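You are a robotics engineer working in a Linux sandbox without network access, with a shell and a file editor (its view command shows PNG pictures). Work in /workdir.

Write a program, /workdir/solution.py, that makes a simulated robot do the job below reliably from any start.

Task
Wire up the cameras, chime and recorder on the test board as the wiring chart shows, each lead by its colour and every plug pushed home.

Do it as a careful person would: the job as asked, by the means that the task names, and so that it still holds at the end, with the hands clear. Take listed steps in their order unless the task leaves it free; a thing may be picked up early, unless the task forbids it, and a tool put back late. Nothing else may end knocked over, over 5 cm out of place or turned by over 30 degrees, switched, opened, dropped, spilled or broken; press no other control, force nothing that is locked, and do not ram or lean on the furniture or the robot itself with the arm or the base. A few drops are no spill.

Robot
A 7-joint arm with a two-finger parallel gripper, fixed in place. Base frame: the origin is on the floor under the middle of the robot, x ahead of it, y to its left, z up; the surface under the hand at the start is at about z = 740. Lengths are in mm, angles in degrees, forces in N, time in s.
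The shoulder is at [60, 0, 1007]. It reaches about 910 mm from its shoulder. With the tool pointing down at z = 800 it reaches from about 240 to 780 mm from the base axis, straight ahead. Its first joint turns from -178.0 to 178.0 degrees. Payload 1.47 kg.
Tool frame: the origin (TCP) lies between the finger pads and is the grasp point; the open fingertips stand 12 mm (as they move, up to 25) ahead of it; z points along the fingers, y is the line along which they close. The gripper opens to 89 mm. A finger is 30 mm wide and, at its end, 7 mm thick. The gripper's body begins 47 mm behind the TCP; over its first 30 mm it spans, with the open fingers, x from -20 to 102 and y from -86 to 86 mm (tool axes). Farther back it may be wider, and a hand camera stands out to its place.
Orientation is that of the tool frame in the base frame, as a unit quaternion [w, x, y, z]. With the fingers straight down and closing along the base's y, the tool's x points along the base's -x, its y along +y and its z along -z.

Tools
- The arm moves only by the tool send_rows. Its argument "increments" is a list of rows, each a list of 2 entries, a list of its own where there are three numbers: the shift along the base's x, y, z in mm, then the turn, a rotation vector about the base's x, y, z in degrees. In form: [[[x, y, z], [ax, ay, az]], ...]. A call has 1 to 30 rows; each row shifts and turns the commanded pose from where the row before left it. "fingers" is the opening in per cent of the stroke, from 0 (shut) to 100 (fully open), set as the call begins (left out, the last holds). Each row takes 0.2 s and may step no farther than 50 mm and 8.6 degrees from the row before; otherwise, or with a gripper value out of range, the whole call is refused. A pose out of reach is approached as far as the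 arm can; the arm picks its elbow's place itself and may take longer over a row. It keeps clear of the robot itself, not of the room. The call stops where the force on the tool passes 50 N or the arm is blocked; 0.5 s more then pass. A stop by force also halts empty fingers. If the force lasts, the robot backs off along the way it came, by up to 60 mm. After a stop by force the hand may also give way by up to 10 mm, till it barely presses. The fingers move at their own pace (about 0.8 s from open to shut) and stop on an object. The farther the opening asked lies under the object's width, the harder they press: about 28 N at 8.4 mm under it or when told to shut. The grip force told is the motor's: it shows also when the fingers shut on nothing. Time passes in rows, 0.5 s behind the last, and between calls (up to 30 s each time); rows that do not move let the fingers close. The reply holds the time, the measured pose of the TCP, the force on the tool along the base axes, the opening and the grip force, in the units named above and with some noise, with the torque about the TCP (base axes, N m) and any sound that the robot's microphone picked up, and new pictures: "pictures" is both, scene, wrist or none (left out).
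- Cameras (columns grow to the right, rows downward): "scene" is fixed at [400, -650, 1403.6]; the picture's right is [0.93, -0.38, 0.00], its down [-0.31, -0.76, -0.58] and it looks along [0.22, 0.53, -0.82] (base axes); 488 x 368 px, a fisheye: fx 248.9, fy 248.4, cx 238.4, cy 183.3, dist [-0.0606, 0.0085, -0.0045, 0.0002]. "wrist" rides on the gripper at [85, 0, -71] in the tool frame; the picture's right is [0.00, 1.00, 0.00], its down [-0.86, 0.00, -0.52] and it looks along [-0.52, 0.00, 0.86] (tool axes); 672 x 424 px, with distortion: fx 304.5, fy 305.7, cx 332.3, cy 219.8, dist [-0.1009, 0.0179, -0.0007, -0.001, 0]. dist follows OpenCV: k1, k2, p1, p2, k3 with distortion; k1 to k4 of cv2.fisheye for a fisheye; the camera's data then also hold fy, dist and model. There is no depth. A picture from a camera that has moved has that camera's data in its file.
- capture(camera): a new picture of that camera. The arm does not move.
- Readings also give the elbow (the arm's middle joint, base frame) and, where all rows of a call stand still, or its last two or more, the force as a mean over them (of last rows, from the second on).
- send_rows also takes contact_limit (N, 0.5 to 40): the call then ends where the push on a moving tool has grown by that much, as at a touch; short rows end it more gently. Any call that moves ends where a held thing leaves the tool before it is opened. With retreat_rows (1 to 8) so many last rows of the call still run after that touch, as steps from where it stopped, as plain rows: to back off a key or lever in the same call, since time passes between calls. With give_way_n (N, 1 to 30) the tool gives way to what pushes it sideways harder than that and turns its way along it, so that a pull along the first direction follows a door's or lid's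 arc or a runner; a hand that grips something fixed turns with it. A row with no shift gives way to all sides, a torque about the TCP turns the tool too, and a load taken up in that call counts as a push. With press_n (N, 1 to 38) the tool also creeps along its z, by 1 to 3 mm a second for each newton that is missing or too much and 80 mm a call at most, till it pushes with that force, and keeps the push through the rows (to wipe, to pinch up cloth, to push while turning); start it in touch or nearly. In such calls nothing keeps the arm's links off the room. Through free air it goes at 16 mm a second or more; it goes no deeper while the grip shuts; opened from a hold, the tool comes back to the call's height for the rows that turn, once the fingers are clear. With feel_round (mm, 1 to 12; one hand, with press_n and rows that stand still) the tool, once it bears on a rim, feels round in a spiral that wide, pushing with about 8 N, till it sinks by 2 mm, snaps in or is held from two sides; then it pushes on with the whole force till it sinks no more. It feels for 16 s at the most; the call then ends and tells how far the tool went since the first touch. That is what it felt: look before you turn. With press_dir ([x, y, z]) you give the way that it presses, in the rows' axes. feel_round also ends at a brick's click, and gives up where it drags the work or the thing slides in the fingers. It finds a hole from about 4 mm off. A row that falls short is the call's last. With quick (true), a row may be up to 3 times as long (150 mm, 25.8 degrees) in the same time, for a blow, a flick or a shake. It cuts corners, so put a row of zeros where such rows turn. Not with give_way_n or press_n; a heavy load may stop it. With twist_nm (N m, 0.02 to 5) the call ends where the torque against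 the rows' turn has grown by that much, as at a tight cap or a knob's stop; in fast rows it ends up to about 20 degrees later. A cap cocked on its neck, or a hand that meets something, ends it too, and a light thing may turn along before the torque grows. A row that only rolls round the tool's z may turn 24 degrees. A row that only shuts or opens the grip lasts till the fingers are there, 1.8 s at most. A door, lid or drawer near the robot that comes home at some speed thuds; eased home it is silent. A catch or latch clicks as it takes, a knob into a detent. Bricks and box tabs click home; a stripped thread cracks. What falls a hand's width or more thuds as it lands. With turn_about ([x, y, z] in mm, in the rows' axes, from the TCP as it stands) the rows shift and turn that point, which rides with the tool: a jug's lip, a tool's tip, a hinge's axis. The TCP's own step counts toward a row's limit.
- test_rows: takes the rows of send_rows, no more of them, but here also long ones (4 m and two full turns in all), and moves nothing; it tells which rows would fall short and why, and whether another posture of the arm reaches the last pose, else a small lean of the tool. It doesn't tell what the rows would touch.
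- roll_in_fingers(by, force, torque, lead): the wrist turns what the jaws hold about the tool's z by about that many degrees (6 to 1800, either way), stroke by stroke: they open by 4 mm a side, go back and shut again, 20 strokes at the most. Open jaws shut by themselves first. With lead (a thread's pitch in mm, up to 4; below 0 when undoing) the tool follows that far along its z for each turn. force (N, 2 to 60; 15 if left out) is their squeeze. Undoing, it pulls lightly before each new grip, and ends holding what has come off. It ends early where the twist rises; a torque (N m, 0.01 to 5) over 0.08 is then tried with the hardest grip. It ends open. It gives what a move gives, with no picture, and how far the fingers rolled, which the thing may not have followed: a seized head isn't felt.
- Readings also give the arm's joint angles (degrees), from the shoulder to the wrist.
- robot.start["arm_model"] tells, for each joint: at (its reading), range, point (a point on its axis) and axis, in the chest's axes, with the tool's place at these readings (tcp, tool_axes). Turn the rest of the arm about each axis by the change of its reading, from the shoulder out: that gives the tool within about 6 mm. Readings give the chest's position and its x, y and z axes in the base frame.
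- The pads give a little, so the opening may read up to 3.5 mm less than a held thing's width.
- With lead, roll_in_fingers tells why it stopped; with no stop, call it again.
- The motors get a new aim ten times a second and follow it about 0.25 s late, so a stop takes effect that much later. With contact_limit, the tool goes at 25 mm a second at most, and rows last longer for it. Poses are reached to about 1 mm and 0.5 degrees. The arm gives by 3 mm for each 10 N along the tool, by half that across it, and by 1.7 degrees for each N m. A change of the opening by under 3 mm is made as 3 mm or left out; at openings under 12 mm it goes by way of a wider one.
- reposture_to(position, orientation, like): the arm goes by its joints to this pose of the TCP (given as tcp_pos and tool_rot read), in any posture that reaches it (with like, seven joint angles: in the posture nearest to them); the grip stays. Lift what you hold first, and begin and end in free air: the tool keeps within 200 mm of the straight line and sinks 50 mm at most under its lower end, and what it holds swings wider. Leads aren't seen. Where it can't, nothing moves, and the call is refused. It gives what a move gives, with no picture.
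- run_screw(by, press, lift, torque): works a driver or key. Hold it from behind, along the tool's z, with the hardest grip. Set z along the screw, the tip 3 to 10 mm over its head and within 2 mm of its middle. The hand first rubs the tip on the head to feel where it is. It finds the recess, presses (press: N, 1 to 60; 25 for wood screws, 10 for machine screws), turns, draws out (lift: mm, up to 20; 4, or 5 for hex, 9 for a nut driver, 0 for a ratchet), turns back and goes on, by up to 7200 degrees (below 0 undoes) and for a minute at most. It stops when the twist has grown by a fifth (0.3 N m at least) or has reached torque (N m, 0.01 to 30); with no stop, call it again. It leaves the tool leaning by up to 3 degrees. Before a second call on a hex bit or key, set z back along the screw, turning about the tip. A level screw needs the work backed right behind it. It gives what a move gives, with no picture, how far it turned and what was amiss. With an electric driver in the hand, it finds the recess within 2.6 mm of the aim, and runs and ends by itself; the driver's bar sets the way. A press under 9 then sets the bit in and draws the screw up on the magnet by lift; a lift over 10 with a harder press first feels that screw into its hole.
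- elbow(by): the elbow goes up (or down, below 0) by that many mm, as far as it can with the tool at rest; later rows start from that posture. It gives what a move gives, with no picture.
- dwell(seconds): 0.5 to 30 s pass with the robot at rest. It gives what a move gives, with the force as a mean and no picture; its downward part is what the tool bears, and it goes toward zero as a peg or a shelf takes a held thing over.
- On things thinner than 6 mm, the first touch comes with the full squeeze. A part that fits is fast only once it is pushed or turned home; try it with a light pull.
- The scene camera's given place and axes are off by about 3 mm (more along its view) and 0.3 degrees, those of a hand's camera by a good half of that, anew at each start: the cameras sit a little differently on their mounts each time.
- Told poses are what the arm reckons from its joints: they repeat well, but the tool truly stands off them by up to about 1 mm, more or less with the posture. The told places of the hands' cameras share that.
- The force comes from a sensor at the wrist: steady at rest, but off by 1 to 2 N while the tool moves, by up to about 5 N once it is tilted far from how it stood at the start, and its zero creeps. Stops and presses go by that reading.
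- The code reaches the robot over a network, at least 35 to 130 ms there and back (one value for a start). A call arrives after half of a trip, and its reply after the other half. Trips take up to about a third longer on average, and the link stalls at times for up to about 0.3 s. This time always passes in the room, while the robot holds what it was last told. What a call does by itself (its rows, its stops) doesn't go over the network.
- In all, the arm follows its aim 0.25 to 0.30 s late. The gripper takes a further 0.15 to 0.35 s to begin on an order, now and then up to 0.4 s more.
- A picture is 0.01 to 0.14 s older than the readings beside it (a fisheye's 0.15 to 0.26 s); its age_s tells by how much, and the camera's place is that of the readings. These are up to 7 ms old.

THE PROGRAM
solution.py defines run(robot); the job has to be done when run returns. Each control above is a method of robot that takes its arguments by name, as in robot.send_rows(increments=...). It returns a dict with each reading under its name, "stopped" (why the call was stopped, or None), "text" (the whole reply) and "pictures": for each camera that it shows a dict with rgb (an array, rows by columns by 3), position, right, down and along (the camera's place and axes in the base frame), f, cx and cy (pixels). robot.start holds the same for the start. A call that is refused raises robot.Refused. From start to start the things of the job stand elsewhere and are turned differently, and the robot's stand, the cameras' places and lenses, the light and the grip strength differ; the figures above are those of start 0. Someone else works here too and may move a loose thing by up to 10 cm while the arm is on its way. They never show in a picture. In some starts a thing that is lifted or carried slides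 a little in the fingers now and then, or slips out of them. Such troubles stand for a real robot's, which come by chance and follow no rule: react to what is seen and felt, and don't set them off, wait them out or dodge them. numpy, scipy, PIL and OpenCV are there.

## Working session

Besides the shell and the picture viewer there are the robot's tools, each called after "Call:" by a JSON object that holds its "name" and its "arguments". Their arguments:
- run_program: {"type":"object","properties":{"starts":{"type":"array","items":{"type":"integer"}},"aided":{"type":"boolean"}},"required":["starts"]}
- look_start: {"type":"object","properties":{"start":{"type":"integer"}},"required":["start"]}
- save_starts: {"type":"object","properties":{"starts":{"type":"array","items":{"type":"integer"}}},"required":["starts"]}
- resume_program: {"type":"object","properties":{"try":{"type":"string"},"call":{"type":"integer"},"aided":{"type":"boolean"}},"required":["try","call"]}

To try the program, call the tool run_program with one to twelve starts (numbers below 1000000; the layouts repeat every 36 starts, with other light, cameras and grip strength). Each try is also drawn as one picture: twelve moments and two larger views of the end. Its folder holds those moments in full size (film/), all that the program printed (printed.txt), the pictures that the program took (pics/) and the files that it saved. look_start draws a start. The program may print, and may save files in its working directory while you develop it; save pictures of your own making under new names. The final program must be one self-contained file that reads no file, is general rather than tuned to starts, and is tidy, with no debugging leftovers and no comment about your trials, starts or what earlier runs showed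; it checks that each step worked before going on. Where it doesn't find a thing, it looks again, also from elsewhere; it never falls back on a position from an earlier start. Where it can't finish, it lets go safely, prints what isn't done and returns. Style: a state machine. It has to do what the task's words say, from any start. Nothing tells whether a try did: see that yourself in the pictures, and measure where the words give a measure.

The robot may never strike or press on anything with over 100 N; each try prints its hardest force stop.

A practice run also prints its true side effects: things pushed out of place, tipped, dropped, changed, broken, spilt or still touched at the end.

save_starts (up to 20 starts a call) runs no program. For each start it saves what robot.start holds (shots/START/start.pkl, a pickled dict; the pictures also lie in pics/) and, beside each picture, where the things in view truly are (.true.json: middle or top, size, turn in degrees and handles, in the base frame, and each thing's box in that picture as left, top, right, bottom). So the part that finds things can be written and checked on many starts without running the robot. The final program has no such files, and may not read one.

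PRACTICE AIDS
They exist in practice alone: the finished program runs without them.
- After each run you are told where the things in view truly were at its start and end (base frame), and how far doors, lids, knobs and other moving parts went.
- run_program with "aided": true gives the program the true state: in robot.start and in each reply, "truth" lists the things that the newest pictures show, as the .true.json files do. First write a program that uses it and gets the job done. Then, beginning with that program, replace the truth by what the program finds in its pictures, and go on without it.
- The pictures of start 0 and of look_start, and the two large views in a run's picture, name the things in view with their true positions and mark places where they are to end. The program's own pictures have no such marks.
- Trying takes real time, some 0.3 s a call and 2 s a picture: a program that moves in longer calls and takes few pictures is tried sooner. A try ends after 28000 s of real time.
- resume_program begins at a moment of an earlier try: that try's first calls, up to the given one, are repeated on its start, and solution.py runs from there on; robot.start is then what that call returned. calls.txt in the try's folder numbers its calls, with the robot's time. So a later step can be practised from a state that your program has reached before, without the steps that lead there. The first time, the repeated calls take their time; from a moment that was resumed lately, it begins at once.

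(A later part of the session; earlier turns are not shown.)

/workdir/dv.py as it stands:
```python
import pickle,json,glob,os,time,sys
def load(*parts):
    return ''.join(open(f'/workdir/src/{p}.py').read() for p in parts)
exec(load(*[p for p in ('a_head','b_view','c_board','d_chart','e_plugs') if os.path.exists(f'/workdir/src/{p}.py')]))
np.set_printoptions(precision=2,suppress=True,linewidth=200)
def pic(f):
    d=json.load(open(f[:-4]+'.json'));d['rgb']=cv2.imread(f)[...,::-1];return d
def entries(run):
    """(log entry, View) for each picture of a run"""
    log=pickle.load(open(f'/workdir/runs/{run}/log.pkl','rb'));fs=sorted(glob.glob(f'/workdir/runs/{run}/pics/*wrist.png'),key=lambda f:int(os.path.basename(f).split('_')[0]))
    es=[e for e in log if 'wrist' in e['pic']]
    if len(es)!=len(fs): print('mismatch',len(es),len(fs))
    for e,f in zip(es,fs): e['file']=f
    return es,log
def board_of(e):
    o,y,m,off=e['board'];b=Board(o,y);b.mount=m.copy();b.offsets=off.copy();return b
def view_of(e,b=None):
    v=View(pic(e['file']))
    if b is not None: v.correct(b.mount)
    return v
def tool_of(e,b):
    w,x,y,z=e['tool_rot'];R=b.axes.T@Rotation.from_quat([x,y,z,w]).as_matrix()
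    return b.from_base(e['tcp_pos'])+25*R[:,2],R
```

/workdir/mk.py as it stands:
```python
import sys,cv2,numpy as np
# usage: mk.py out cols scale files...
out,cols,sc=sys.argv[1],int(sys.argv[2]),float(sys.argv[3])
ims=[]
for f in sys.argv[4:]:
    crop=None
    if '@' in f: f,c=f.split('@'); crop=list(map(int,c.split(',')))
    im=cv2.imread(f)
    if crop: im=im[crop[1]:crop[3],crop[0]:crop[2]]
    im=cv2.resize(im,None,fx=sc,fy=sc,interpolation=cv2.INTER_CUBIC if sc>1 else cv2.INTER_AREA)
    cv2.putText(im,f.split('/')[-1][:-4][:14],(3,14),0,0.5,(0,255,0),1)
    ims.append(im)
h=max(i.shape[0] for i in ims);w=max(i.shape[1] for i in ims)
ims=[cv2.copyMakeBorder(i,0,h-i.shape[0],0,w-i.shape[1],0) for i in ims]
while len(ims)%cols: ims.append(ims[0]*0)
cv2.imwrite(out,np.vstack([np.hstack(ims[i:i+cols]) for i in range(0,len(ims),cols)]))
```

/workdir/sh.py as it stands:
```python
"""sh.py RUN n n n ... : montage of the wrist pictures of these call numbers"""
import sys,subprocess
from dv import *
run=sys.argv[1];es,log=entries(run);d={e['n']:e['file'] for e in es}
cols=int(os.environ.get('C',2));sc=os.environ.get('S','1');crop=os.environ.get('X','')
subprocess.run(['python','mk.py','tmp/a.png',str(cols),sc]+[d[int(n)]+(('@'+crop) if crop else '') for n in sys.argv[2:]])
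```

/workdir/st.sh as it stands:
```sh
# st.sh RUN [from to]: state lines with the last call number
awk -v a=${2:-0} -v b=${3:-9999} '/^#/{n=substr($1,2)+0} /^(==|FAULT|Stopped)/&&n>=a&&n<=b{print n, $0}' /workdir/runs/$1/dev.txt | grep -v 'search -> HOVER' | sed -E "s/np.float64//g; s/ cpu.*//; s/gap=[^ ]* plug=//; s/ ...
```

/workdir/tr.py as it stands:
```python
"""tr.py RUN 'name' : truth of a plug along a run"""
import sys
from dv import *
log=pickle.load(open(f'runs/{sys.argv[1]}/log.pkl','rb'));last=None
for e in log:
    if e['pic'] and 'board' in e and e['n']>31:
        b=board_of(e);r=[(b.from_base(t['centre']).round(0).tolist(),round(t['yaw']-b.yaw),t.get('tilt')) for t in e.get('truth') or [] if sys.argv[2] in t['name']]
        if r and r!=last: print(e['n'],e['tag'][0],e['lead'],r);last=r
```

```bash
cd /workdir && grep -B1 "left the tool" runs/023_*/dev.txt | grep '#' | sed -E 's/ j\[[^]]*\]//; s/runs.023_start//; s/.dev.txt//' | cut -c1-120 | head -30; grep -h "RESULT.* s 5 " runs/023_start300/dev.txt | cut -c1-250; sh st.sh 023_start300 120 330 | grep -v -E "resight -> SEARCH|recover ->" | head -24
```

```text
292:#349 t906 lay_down:885 F[124.9, -69.7, 61.0] A[129.6, 3.5, 0.1] w0.0 f[0, 0, 0] row 6: the held thing left the tool;
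301:#479 t1151 lay_down:885 F[112.7, -68.3, 61.2] A[108.9, 3.8, 0.1] w0.0 f[-1, 0, 0] row 3: the held thing left the too
302-#330 t807 press:562 F[-29.5, -22.4, 38.8] A[90.1, 2.1, -0.0] w16.1 f[1, -11, 5]
302:#331 t808 press:562 F[-32.1, -15.3, 40.1] A[90.2, 3.3, -0.0] w0.0 f[0, 0, 0] row 3: the held thing left the tool; th
304-#116 t276 push:58 F[-29.1, -20.2, 37.8] A[89.9, 3.6, -0.5] w22.0 f[1, -1, 0]
304:#117 t278 push:59 F[-28.7, -19.9, 38.2] A[89.8, 3.6, -0.5] w0.0 f[0, 0, 0] row 2: the held thing left the tool; the 
306:#408 t1247 lay_down:885 F[112.5, -66.8, 63.6] A[110.1, 3.8, -0.1] w0.0 f[0, 1, 0] row 3: the held thing left the too
307-#362 t1063 push:58 F[-29.0, -20.8, 37.6] A[89.9, 3.8, -0.2] w21.8 f[0, 0, 0]
307:#363 t1065 push:59 F[-29.6, -20.7, 37.7] A[89.9, 3.8, -0.3] w0.0 f[1, 0, 0] row 2: the held thing left the tool; the
RESULT 0 s 5 pitch 11 tilt 14 feel False JAM [(10.0, 0.0, -5.0), (16.0, 0.0, -4.7), (20.0, 0.0, -4.0), (23.0, 0.0, -3.7), (23.0, 4.0, -1.8), (23.0, -4.0, -3.1), (23.0, 8.0, 0.1), (23.0, -8.0, -2.6), (23.0, 12.0, 3.9), (23.0, -12.0, -1.3)]
RESULT 0 s 5 pitch 11 tilt 14 feel True JAM [(10.0, 0.0, -0.3), (16.0, 0.0, -0.4), (20.0, 0.0, -0.3), (23.0, 0.0, 0.4), (23.0, 4.0, 2.2), (23.0, -4.0, 0.9), (23.0, 8.0, 4.6), (23.0, -8.0, 1.3), (23.0, 12.0, 5.2), (23.0, -12.0, 1.1)]
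RESULT 0 s 5 pitch 0 tilt 3 feel False JAM [(10.0, 0.0, -7.7), (16.0, 0.0, -7.7), (20.0, 0.0, -7.7), (23.0, 0.0, -7.7), (23.0, 4.0, -6.6), (23.0, -4.0, -7.8), (23.0, 8.0, -4.8), (23.0, -8.0, -8.0), (23.0, 12.0, -0.6), (23.0, -12.0, -6.4)]
RESULT 0 s 5 pitch 0 tilt 3 feel True JAM [(10.0, 0.0, -3.7), (16.0, 0.0, -3.5), (20.0, 0.0, -2.8), (23.0, 0.0, -1.3), (23.0, 4.0, 2.2), (23.0, -4.0, 3.1), (23.0, 8.0, 3.8), (23.0, -8.0, 1.3), (23.0, 12.0, 4.2), (23.0, -12.0, -1.7)]
RESULT 0 s 5 pitch 0 tilt 3 feel False JAM [(10.0, 0.0, -6.6), (16.0, 0.0, -6.5), (20.0, 0.0, -6.6), (23.0, 0.0, -6.4), (23.0, 4.0, -5.2), (23.0, -4.0, -6.9), (23.0, 8.0, -2.2), (23.0, -8.0, -6.1), (23.0, 12.0, 3.9), (23.0, -12.0, -2.1)]
RESULT 0 s 5 pitch 0 tilt 3 feel True JAM [(10.0, 0.0, 3.3), (16.0, 0.0, 3.4), (20.0, 0.0, 3.3), (23.0, 0.0, 3.3), (23.0, 4.0, 3.4), (23.0, -4.0, 3.0), (23.0, 8.0, 3.5), (23.0, -8.0, 0.9), (23.0, 12.0, 4.0), (23.0, -12.0, -1.2)]
RESULT 0 s 5 pitch 0 tilt 3 feel False JAM [(10.0, 0.0, -6.9), (16.0, 0.0, -6.9), (20.0, 0.0, -6.7), (23.0, 0.0, -6.8), (23.0, 4.0, -5.1), (23.0, -4.0, -6.8), (23.0, 8.0, -2.4), (23.0, -8.0, -6.4), (23.0, 12.0, 2.8), (23.0, -12.0, -3.5)]
RESULT 0 s 5 pitch 0 tilt 3 feel True JAM [(10.0, 0.0, 3.4), (16.0, 0.0, 3.5), (20.0, 0.0, 3.5), (23.0, 0.0, 3.5), (23.0, 4.0, 3.6), (23.0, -4.0, 3.0), (23.0, 8.0, 3.7), (23.0, -8.0, 1.1), (23.0, 12.0, 3.8), (23.0, -12.0, -0.7)]
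RESULT 0 s 5 pitch 0 tilt 3 feel False JAM [(10.0, 0.0, -6.3), (16.0, 0.0, -6.4), (20.0, 0.0, -6.3), (23.0, 0.0, -6.1), (23.0, 4.0, -5.1), (23.0, -4.0, -6.7), (23.0, 8.0, -2.7), (23.0, -8.0, -6.4), (23.0, 12.0, 2.4), (23.0, -12.0, -3.0)]
RESULT 0 s 5 pitch 0 tilt 3 feel True JAM [(10.0, 0.0, 3.2), (16.0, 0.0, 3.1), (20.0, 0.0, 3.1), (23.0, 0.0, 3.4), (23.0, 4.0, 3.3), (23.0, -4.0, 3.3), (23.0, 8.0, 3.7), (23.0, -8.0, 0.9), (23.0, 12.0, 3.9), (23.0, -12.0, -0.6)]
RESULT 0 s 5 pitch 0 tilt 3 feel False snap [(10.0, 0.0, -6.5), (16.0, 0.0, -4.9), (20.0, 0.0, -4.9), (23.0, 0.0, -4.7), (23.0, 4.0, -4.0), (23.0, -4.0, -3.6), (23.0, 8.0, -1.5), (23.0, -8.0, 0.8)]
137 insert -> RECOVER red s5 round, [-80.8, -157.3], 178.8, 0.96 t14
143 lay_down -> RESIGHT red s5 round, [-80.8, -157.3], 178.8, 0.96 t14
146 hover -> GRASP red s5 round, [-75.9, -158.4], 179.2, 0.95 t14
152 grasp -> INSERT red s5 round, [-75.9, -158.4], 179.2, 0.95 t3
186 insert -> RECOVER red s5 round, [-75.9, -158.4], 179.2, 0.95 t3
192 lay_down -> RESIGHT red s5 round, [-75.9, -158.4], 179.2, 0.95 t3
194 resight -> FIND_BOARD red s5 round, [-75.9, -158.4], 179.2, 0.95 t3
196 find_board -> BRACE red s5 round, [-75.9, -158.4], 179.2, 0.95 t3
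209 brace -> READ_CHART red s5 round, [-75.9, -158.4], 179.2, 0.95 t3
209 read_chart -> SURVEY red s5 round, [-75.9, -158.4], 179.2, 0.95 t3
216 survey -> SEARCH red s5 round, [-75.9, -158.4], 179.2, 0.95 t3
222 search -> SEARCH red s5 round, [-75.9, -158.4], 179.2, 0.95 t3
223 hover -> GRASP red s5 round, [-74.2, -165.3], 196.7, 0.89 t3
229 grasp -> INSERT red s5 round, [-74.2, -165.3], 196.7, 0.89 t3
263 insert -> RECOVER red s5 round, [-74.2, -165.3], 196.7, 0.89 t3
269 lay_down -> RESIGHT red s5 round, [-74.2, -165.3], 196.7, 0.89 t3
272 hover -> GRASP red s5 round, [-74.3, -164.6], 197.6, 0.87 t3
278 grasp -> INSERT red s5 round, [-74.3, -164.6], 197.6, 0.87 t3
312 insert -> RECOVER red s5 round, [-74.3, -164.6], 197.6, 0.87 t3
318 lay_down -> RESIGHT red s5 round, [-74.3, -164.6], 197.6, 0.87 t3
321 hover -> GRASP red s5 round, [-75.7, -163.5], 192.6, 0.85 t3
327 grasp -> INSERT red s5 round, [-75.7, -163.5], 192.6, 0.85 t3
```

```bash
cd /workdir && python tr.py 023_start300 'red round' | sed -n '5,30p' | cut -c1-120; grep -n PIC runs/023_start300/dev.txt | awk -F'[#: ]' '$3>=100 && $3<=240 {printf "%s:%s ", $3,$5}'; C=3 S=0.8 python sh.py 023_start300 146 155 223 232 272 281
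```

```text
111 push:44 ('red', 5) [([52.0, -17.0, 33.0], 0, 104)]
122 push:34 ('red', 5) [([51.0, -29.0, 36.0], 0, 112)]
128 push:44 ('red', 5) [([52.0, -17.0, 29.0], 0, 114)]
144 resight:742 ('red', 5) [([-76.0, -158.0, 8.0], 85, 101)]
155 push:34 ('red', 5) [([52.0, -26.0, 40.0], -5, 102)]
160 push:44 ('red', 5) [([52.0, -20.0, 40.0], -5, 101)]
171 push:34 ('red', 5) [([51.0, -28.0, 42.0], -9, 113)]
177 push:44 ('red', 5) [([53.0, -18.0, 40.0], -11, 120)]
193 resight:742 ('red', 5) [([-74.0, -164.0, 9.0], 81, 106)]
196 look_over:676 ('red', 5) [([-76.0, -164.0, 8.0], 80, 106)]
209 look_over:676 ('red', 5) [([-74.0, -166.0, 8.0], 85, 106)]
211 survey:732 ('red', 5) [([-74.0, -164.0, 8.0], 85, 106)]
232 push:34 ('red', 5) [([52.0, -27.0, 41.0], -20, 106)]
237 push:44 ('red', 5) [([52.0, -20.0, 38.0], -21, 107)]
248 push:34 ('red', 5) [([52.0, -30.0, 44.0], -38, 132)]
254 push:44 ('red', 5) [([50.0, -15.0, 42.0], -39, 134)]
270 resight:742 ('red', 5) [([-74.0, -164.0, 8.0], 80, 106)]
281 push:34 ('red', 5) [([52.0, -26.0, 39.0], -28, 106)]
286 push:44 ('red', 5) [([52.0, -20.0, 38.0], -28, 106)]
297 push:34 ('red', 5) [([52.0, -30.0, 43.0], -54, 128)]
303 push:44 ('red', 5) [([54.0, -15.0, 44.0], -57, 134)]
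319 resight:742 ('red', 5) [([-75.0, -163.0, 8.0], 69, 106)]
330 push:34 ('red', 5) [([52.0, -26.0, 39.0], -34, 106)]
335 push:44 ('red', 5) [([52.0, -20.0, 38.0], -35, 107)]
346 push:34 ('red', 5) [([52.0, -31.0, 43.0], -56, 127)]
352 push:44 ('red', 5) [([53.0, -15.0, 44.0], -60, 133)]
106:push 122:push 144:resight 145:resight 146:hover 155:push 171:push 193:resight 194:resight 195:find_board 196:look_over 209:look_over 211:survey 212:survey 213:survey 214:survey 215:survey 216:survey 217:sweep 218:sweep 219:sweep 220:sweep 221:sweep 222:sweep 223:hover 232:push 
```

View /workdir/tmp/a.png

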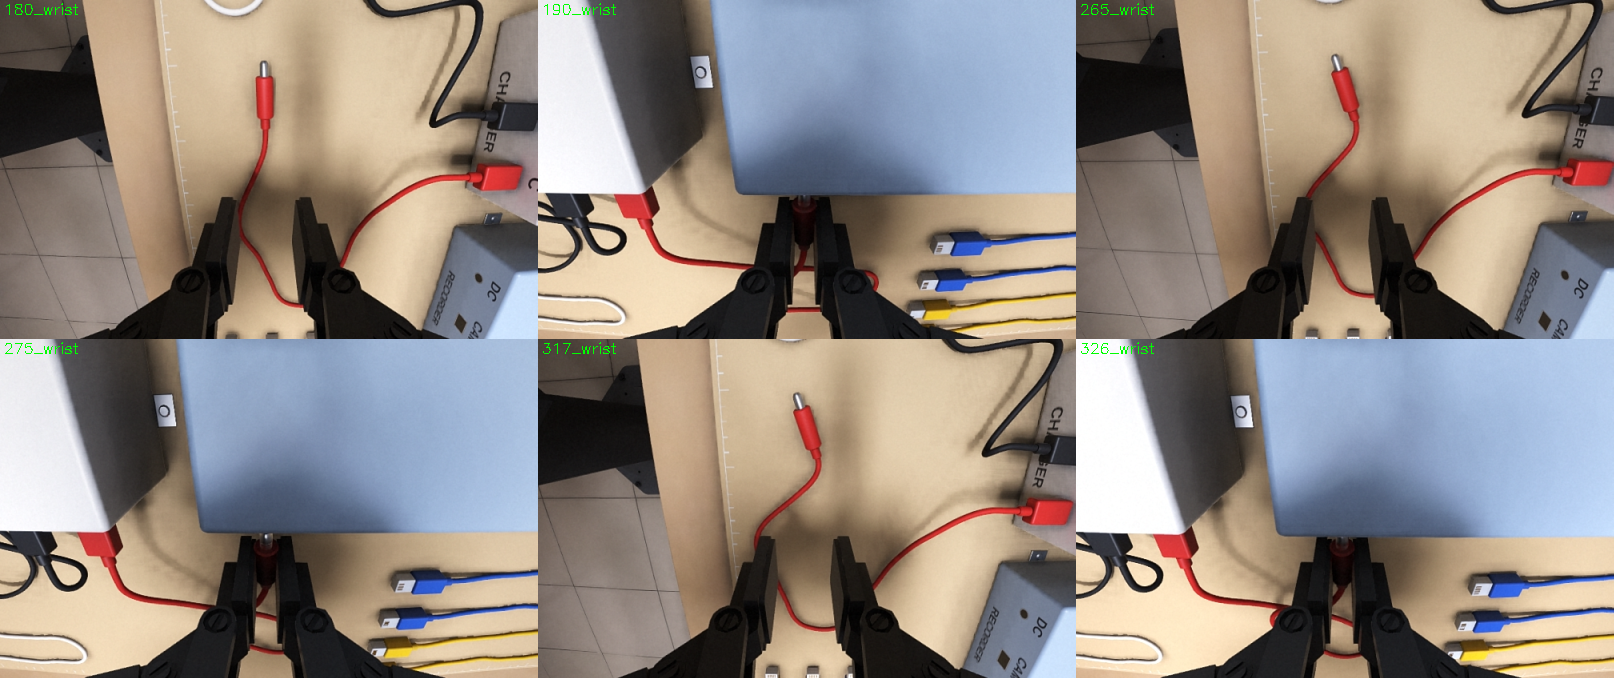

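```bash
cd /workdir; ls; ls src; wc -l src/*; cat mkdev.sh mkfin.sh
```

```text
__pycache__
boards.pkl
build.sh
dv.py
exp.py
kin.py
lg.sh
lib.py
mk.py
mkdev.sh
mkfin.sh
mkx.sh
mont.py
pd.py
pics
pl.sh
ps.py
runs
sh.py
shots
sm.sh
solution.py
src
st.sh
start0
t1.py
t10.py
t11.py
t12.py
t13.py
t14.py
t15.py
t16.py
t17.py
t18.py
t19.py
t2.py
t20.py
t21.py
t22.py
t23.py
t24.py
t25.py
t26.py
t27.py
t28.py
t29.py
t3.py
t30.py
t31.py
t32.py
t33.py
t34.py
t35.py
t36.py
t4.py
t5.py
t6.py
t7.py
t8.py
t9.py
tmp
tr.py
a_head.py
b_view.py
c_board.py
d_chart.py
dev.py
e_plugs.py
f_arm.py
g_job.py
h_run.py
variants.py
x2.py
xr.py
   83 src/a_head.py
   64 src/b_view.py
  149 src/c_board.py
   30 src/d_chart.py
   56 src/dev.py
  130 src/e_plugs.py
  130 src/f_arm.py
  421 src/g_job.py
    2 src/h_run.py
   66 src/variants.py
   15 src/x2.py
   11 src/xr.py
 1157 total
cd /workdir; sh build.sh src/a_head.py src/b_view.py src/c_board.py src/d_chart.py src/e_plugs.py src/f_arm.py src/g_job.py src/dev.py
cd /workdir; sh build.sh src/a_head.py src/b_view.py src/c_board.py src/d_chart.py src/e_plugs.py src/f_arm.py src/g_job.py src/h_run.py
```

```bash
cd /workdir; cat src/a_head.py src/b_view.py src/c_board.py
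```

```text
"""Wire up the test board: five coloured leads, ten plugs, as the wiring chart shows.

Board frame (mm): origin on the board's top, under the line of the sockets; u runs along that
line to the right, v into the sockets, z up.  The hand's attitude is given as a heading (where
the tool's x, and so a held plug's tip, points; 90 = into the sockets), a tilt and a roll.
"""
from collections import Counter, namedtuple
from enum import Enum, auto

import cv2
import numpy as np
from scipy.optimize import least_squares, minimize
from scipy.signal import find_peaks
from scipy.spatial.transform import Rotation

# ---------------------------------------------------------------- the parts

Kind = namedtuple("Kind", "name width height nose body boot nose_width")
USB = Kind("USB", 16.0, 9.0, 9.0, 26.0, 8.0, 12.0)
SMALL = Kind("small USB", 13.0, 8.0, 6.5, 24.0, 8.0, 8.0)
ROUND = Kind("round", 11.0, 11.0, 9.5, 26.5, 8.0, 5.5)
NETWORK = Kind("network", 14.0, 12.0, 13.0, 24.0, 8.0, 11.5)

Socket = namedtuple("Socket", "name u kind hole tilt")      # tilt: lifts the camera over the device
SOCKETS = (
    Socket("peephole camera", -308.8, SMALL, (9.5, 4.0), 5),
    Socket("chime", -203.8, SMALL, (9.5, 4.0), 5),
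    Socket("charger A", -103.8, USB, (13.0, 5.6), 3),
    Socket("charger B", -66.8, USB, (13.0, 5.6), 3),
    Socket("charger C", -29.9, USB, (13.0, 5.6), 3),
    Socket("recorder DC", 51.0, ROUND, (6.5, 6.5), 3),
    Socket("recorder CAM A", 99.0, NETWORK, (12.6, 9.0), 3),
    Socket("recorder CAM B", 143.05, NETWORK, (12.6, 9.0), 3),
    Socket("turret camera", 233.0, NETWORK, (12.6, 9.0), 12),
    Socket("bullet camera", 323.1, NETWORK, (12.6, 9.0), 12),
)
SOCKET_Z = 38.05
BOARD_Z = 748.0                          # rough height of the board's top in the base frame
BOX_Z = 62.0                             # top of the charger and the recorder
CHARGER = (-127.5, -6.0, 0.0, 80.0)      # u from, u to, v from, v to
RECORDER = (27.5, 167.0, 0.0, 80.0)

FINGERTIP = 25.0                         # from the TCP to the edge of the nearly shut fingers
PAD = 15.0                               # half a finger's width
OPEN = 31                                # per cent: clears any plug, and fits between two
TILT = 12.0                              # for looking and pushing
CAMERA = np.array([85.0, 0.0, -71.0 - FINGERTIP])   # from the fingertips, tool axes
RIGHT, INWARD, UP = np.eye(3)
STILL = (np.zeros(3), np.zeros(3))


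def about_z(degrees):
    return Rotation.from_euler("z", degrees, degrees=True).as_matrix()


def way(heading):
    return about_z(heading)[:, 0]


def azimuth(point):
    return np.degrees(np.arctan2(point[1], point[0]))


def attitude(heading, tilt, roll=0.0):
    """The tool's axes: fingers down, tipped toward the heading by tilt, rolled about it."""
    lean = Rotation.from_euler("ZXY", [heading, roll, -tilt], degrees=True).as_matrix()
    return lean @ np.diag([1.0, -1.0, -1.0])


def nearest_turn(angle, reference):
    return reference + (angle - reference + 180.0) % 360.0 - 180.0


def peak(scores):
    """The highest score, its (column, row) to a fraction of a cell, and whether it is inside."""
    _, top, _, (i, j) = cv2.minMaxLoc(scores)
    if not (0 < i < scores.shape[1] - 1 and 0 < j < scores.shape[0] - 1):
        return top, np.array([i, j], float), False
    offsets = [(a - c) / (2 * min(a - 2 * b + c, -1e-9))
               for a, b, c in (scores[j, i - 1:i + 2], scores[j - 1:j + 2, i])]
    return top, np.array([i, j]) + offsets, True


# ---------------------------------------------------------------- pictures

class View:
    """A picture of the hand camera, with the camera's place in the base frame."""

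    def __init__(self, picture):
        self.rgb = np.asarray(picture["rgb"])[..., :3].astype(np.float32)
        self.told_place = np.array(picture["position"], float)
        self.told_axes = np.array([picture["right"], picture["down"], picture["along"]], float).T
        self.lens = (picture["f"], picture["fy"], picture["cx"], picture["cy"], *picture["dist"][:4])
        self.correct(np.zeros(6))

    def correct(self, mount):
        """Allow for how the camera sits on its mount: a shift and a turn in its own axes."""
        self.place = self.told_place + self.told_axes @ mount[:3]
        self.axes = self.told_axes @ Rotation.from_rotvec(mount[3:], degrees=True).as_matrix()

    def slopes(self, points):
        q = (points - self.place) @ self.axes
        depth = np.maximum(q[..., 2], 1.0)
        return q[..., 0] / depth, q[..., 1] / depth

    def project(self, points):
        fx, fy, cx, cy, k1, k2, p1, p2 = self.lens
        x, y = self.slopes(points)
        r2 = np.minimum(x * x + y * y, 4.0)
        gain = 1 + k1 * r2 + k2 * r2 * r2
        return np.stack([fx * (x * gain + 2 * p1 * x * y + p2 * (r2 + 2 * x * x)) + cx,
                         fy * (y * gain + p1 * (r2 + 2 * y * y) + 2 * p2 * x * y) + cy], -1)

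    def sample(self, points):
        """The colours at a grid of points, and which of them are in view, clear of the fingers."""
        pixels = self.project(points).astype(np.float32)
        rows, columns = self.rgb.shape[:2]
        x, y = self.slopes(points)
        fingers = (y > 0.08) & (np.abs(x) < np.maximum(0.24, 1.2 * y)) | (y > 0.62)
        seen = ((pixels >= 0) & (pixels <= [columns - 1, rows - 1])).all(-1) & ~fingers
        colours = cv2.remap(self.rgb, pixels, None, cv2.INTER_CUBIC, borderMode=cv2.BORDER_REPLICATE)
        return np.clip(colours, 0, 255), seen

    def aim(self, z):
        """Where the middle of the picture meets a level plane."""
        return self.place + self.axes[:, 2] * (z - self.place[2]) / self.axes[2, 2]


def grid(middle, across, down, half_across, half_down, step):
    """Points of a plane about its middle, as rows and columns."""
    n, m = int(round(half_across / step)), int(round(half_down / step))
    a, b = np.meshgrid(np.arange(-n, n + 1) * step, np.arange(-m, m + 1) * step)
    return middle + a[..., None] * across + b[..., None] * down


def disc(size):
    return cv2.getStructuringElement(cv2.MORPH_ELLIPSE, (size, size))


def ramp(values, low, high):
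    return np.clip((values - low) / (high - low), 0.0, 1.0)


def blueness(colours):
    return np.log((colours[..., 2] + 10) / (colours[..., 0] + 10))


# ---------------------------------------------------------------- the board

class Board:
    """Where the board and its sockets are, and how the hand camera sits, from all sightings."""

    def __init__(self, origin, yaw):
        self.mount = np.zeros(6)
        self.felt = []                       # heights at which the fingers touched the board's top
        self.braced_yaw = None               # known once the board has been surveyed against the stand
        self.place(origin, yaw)

    def place(self, origin, yaw):
        """Start afresh from a rough pose."""
        self.origin, self.yaw = np.array(origin, float), float(yaw)
        self.origin[2] += self.floor()
        self.offsets = np.zeros((len(SOCKETS), 3))

    @property
    def axes(self):
        return about_z(self.yaw)

    def to_base(self, points):
        return self.origin + np.asarray(points, float) @ self.axes.T

    def from_base(self, points):
        return (np.asarray(points, float) - self.origin) @ self.axes

    def socket(self, index):
        return self.offsets[index] + [SOCKETS[index].u, 0.0, SOCKET_Z]

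    def floor(self):
        """The height of the board's top as lately felt: the arm's own error goes with its posture."""
        return np.median(self.felt[-5:]) - self.origin[2] if self.felt else 0.0

    def faces(self, view, index):
        """Whether a picture shows the place of a socket, and not too aslant."""
        middle = self.to_base(self.socket(index))
        across, inward, up = self.axes.T
        ray = middle - view.place
        near = 0.35 * np.linalg.norm(ray) < ray @ inward and np.linalg.norm(ray) < 330
        return near and view.sample(grid(middle, across, up, 9, 7, 1.0))[1].all()

    def find_hole(self, view, index):
        """The middle of a socket's hole near where it should be, or None."""
        step, rim, reach = 0.25, 2.5, 12.0
        width, height = SOCKETS[index].hole
        middle = self.to_base(self.socket(index))
        across, _, up = self.axes.T
        plan = grid(np.zeros(2), *np.eye(2), width / 2 + rim, height / 2 + rim, step)
        if SOCKETS[index].kind is ROUND:
            outside = np.linalg.norm(plan, axis=-1) - width / 2
        else:
            outside = (np.abs(plan) - [width / 2, height / 2]).max(-1)
        face, _ = view.sample(grid(middle, across, up, width / 2 + rim + reach, height / 2 + rim + reach, step))
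        scores = cv2.matchTemplate(face.mean(-1), np.tanh(outside / 0.7).astype(np.float32), cv2.TM_CCOEFF_NORMED)
        score, cell, inside = peak(scores)
        if score < 0.83 or not inside:
            return None
        du, dz = (cell - (np.array(scores.shape[::-1]) - 1) / 2) * step
        return middle + du * across + dz * up

    def misses(self, view, sockets):
        """How far from its place the hole lies, for each of these sockets that a picture faces."""
        holes = {index: self.find_hole(view, index) for index in sockets if self.faces(view, index)}
        return [np.inf if hole is None else np.linalg.norm(self.from_base(hole) - self.socket(index))
                for index, hole in holes.items()]

    def adjust(self, views, sockets):
        """Fit the board's pose, its sockets and the camera's mount to the holes in these pictures;
        tells whether that went well."""
        sightings = []
        for view in views:
            holes = {index: self.find_hole(view, index) for index in sockets if self.faces(view, index)}
            pixels = {index: view.project(hole) for index, hole in holes.items() if hole is not None}
            if pixels:
                sightings.append((view, list(pixels), np.array(list(pixels.values()))))
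        if len({index for _, indices, _ in sightings for index in indices}) <= len(sockets) / 2:
            return False
        first = self.braced_yaw is None
        expected = np.concatenate([self.origin + self.floor() * UP, [self.yaw if first else self.braced_yaw],
                                   self.mount, self.offsets.ravel()])
        loose = 1.0 if first else 0.2
        spread = np.concatenate([[8.0, 8.0, 0.2 if self.felt else 1.5], loose * np.array([0.7, 1.5, 1.5, 3.0, 0.2, 0.2, 0.2]),
                                 np.full(self.offsets.size, 0.35)])

        def errors(x):
            self.origin, self.yaw, self.mount, self.offsets = x[:3], x[3], x[4:10], x[10:].reshape(-1, 3)
            holes = self.to_base([self.socket(index) for index in range(len(SOCKETS))])
            for view in views:
                view.correct(self.mount)
            return np.concatenate([view.project(holes[indices]) - pixels for view, indices, pixels in sightings])

        best = least_squares(lambda x: np.concatenate([errors(x).ravel() / 0.4, (x - expected) / spread]), expected,
                             loss="soft_l1", f_scale=2.0, x_scale="jac", max_nfev=30).x
        good = np.median(np.linalg.norm(errors(best), axis=1)) < 1.0
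        if good:
            self.braced_yaw = self.yaw
        else:
            errors(expected)
        return good


def guess_board(view):
    """The best match for the charger's white and the recorder's pale blue top on the wood, as
    (score, origin, yaw)."""
    step, own = 4.0, np.array([20.0, 10.0, BOX_Z])
    u, v = np.moveaxis(grid(own[:2], *np.eye(2), 168, 88, step), -1, 0)
    model = sum(blue * ((u > u0) & (u < u1) & (v > v0) & (v < v1))
                for blue, (u0, u1, v0, v1) in ((1.0, CHARGER), (1.5, RECORDER))).astype(np.float32)
    middle, guesses = view.aim(BOARD_Z + BOX_Z), []
    for yaw in azimuth(middle) - 90 + np.arange(-72, 73, 4):
        points = grid(middle, way(yaw), way(yaw + 90), 640, 560, step)
        colours, seen = view.sample(points)
        blue = np.clip(blueness(cv2.medianBlur(colours, 3)), -0.5, 0.35)
        blue[~seen | (colours.max(-1) < 60)] = np.median(blue[seen])
        _, score, _, (i, j) = cv2.minMaxLoc(cv2.matchTemplate(blue, model, cv2.TM_CCOEFF_NORMED))
        guesses.append((score, points[j + model.shape[0] // 2, i + model.shape[1] // 2] - about_z(yaw) @ own, yaw))
    return max(guesses, key=lambda guess: guess[0])


def find_board(view):
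    """The board's origin and yaw, by the outlines of those two tops, or None."""
    score, origin, yaw = guess_board(view)
    rim, outward = [], []
    for u0, u1, v0, v1 in (RECORDER, CHARGER):
        corners = np.array([[u0, v0], [u1, v0], [u1, v1], [u0, v1], [u0, v0]])
        for a, b in zip(corners, corners[1:]):
            rim.append(np.linspace(a, b, 22)[1:-1])
            outward.append([np.array([b[1] - a[1], a[0] - b[0]]) / np.linalg.norm(b - a)])
    rim, outward = np.array(rim), np.array(outward)

    def steps(pose, gap):
        """How much the colour changes across each of the eight edges."""
        sides = []
        for shift in (-gap, gap):
            flat = (rim + shift * outward) @ about_z(pose[2])[:2, :2].T + pose[:2]
            sides.append(np.log(view.sample(np.dstack([flat, np.full(flat.shape[:2], BOARD_Z + BOX_Z)]))[0] + 10))
        return np.minimum(np.linalg.norm(sides[0] - sides[1], axis=-1), 0.6).mean(1)

    pose = np.array([origin[0], origin[1], yaw])
    for gap in (5.0, 2.5):
        simplex = pose + np.vstack([np.zeros(3), np.diag([gap, gap, gap / 3])])
        pose = minimize(lambda p: -steps(p, gap).sum(), pose, method="Nelder-Mead",
                        options={"initial_simplex": simplex, "xatol": 0.1, "fatol": 1e-3}).x
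    if score < 0.72 or np.sort(steps(pose, 3.0))[2:].mean() < 0.12:
        return None
    return np.array([pose[0], pose[1], BOARD_Z]), pose[2]
```

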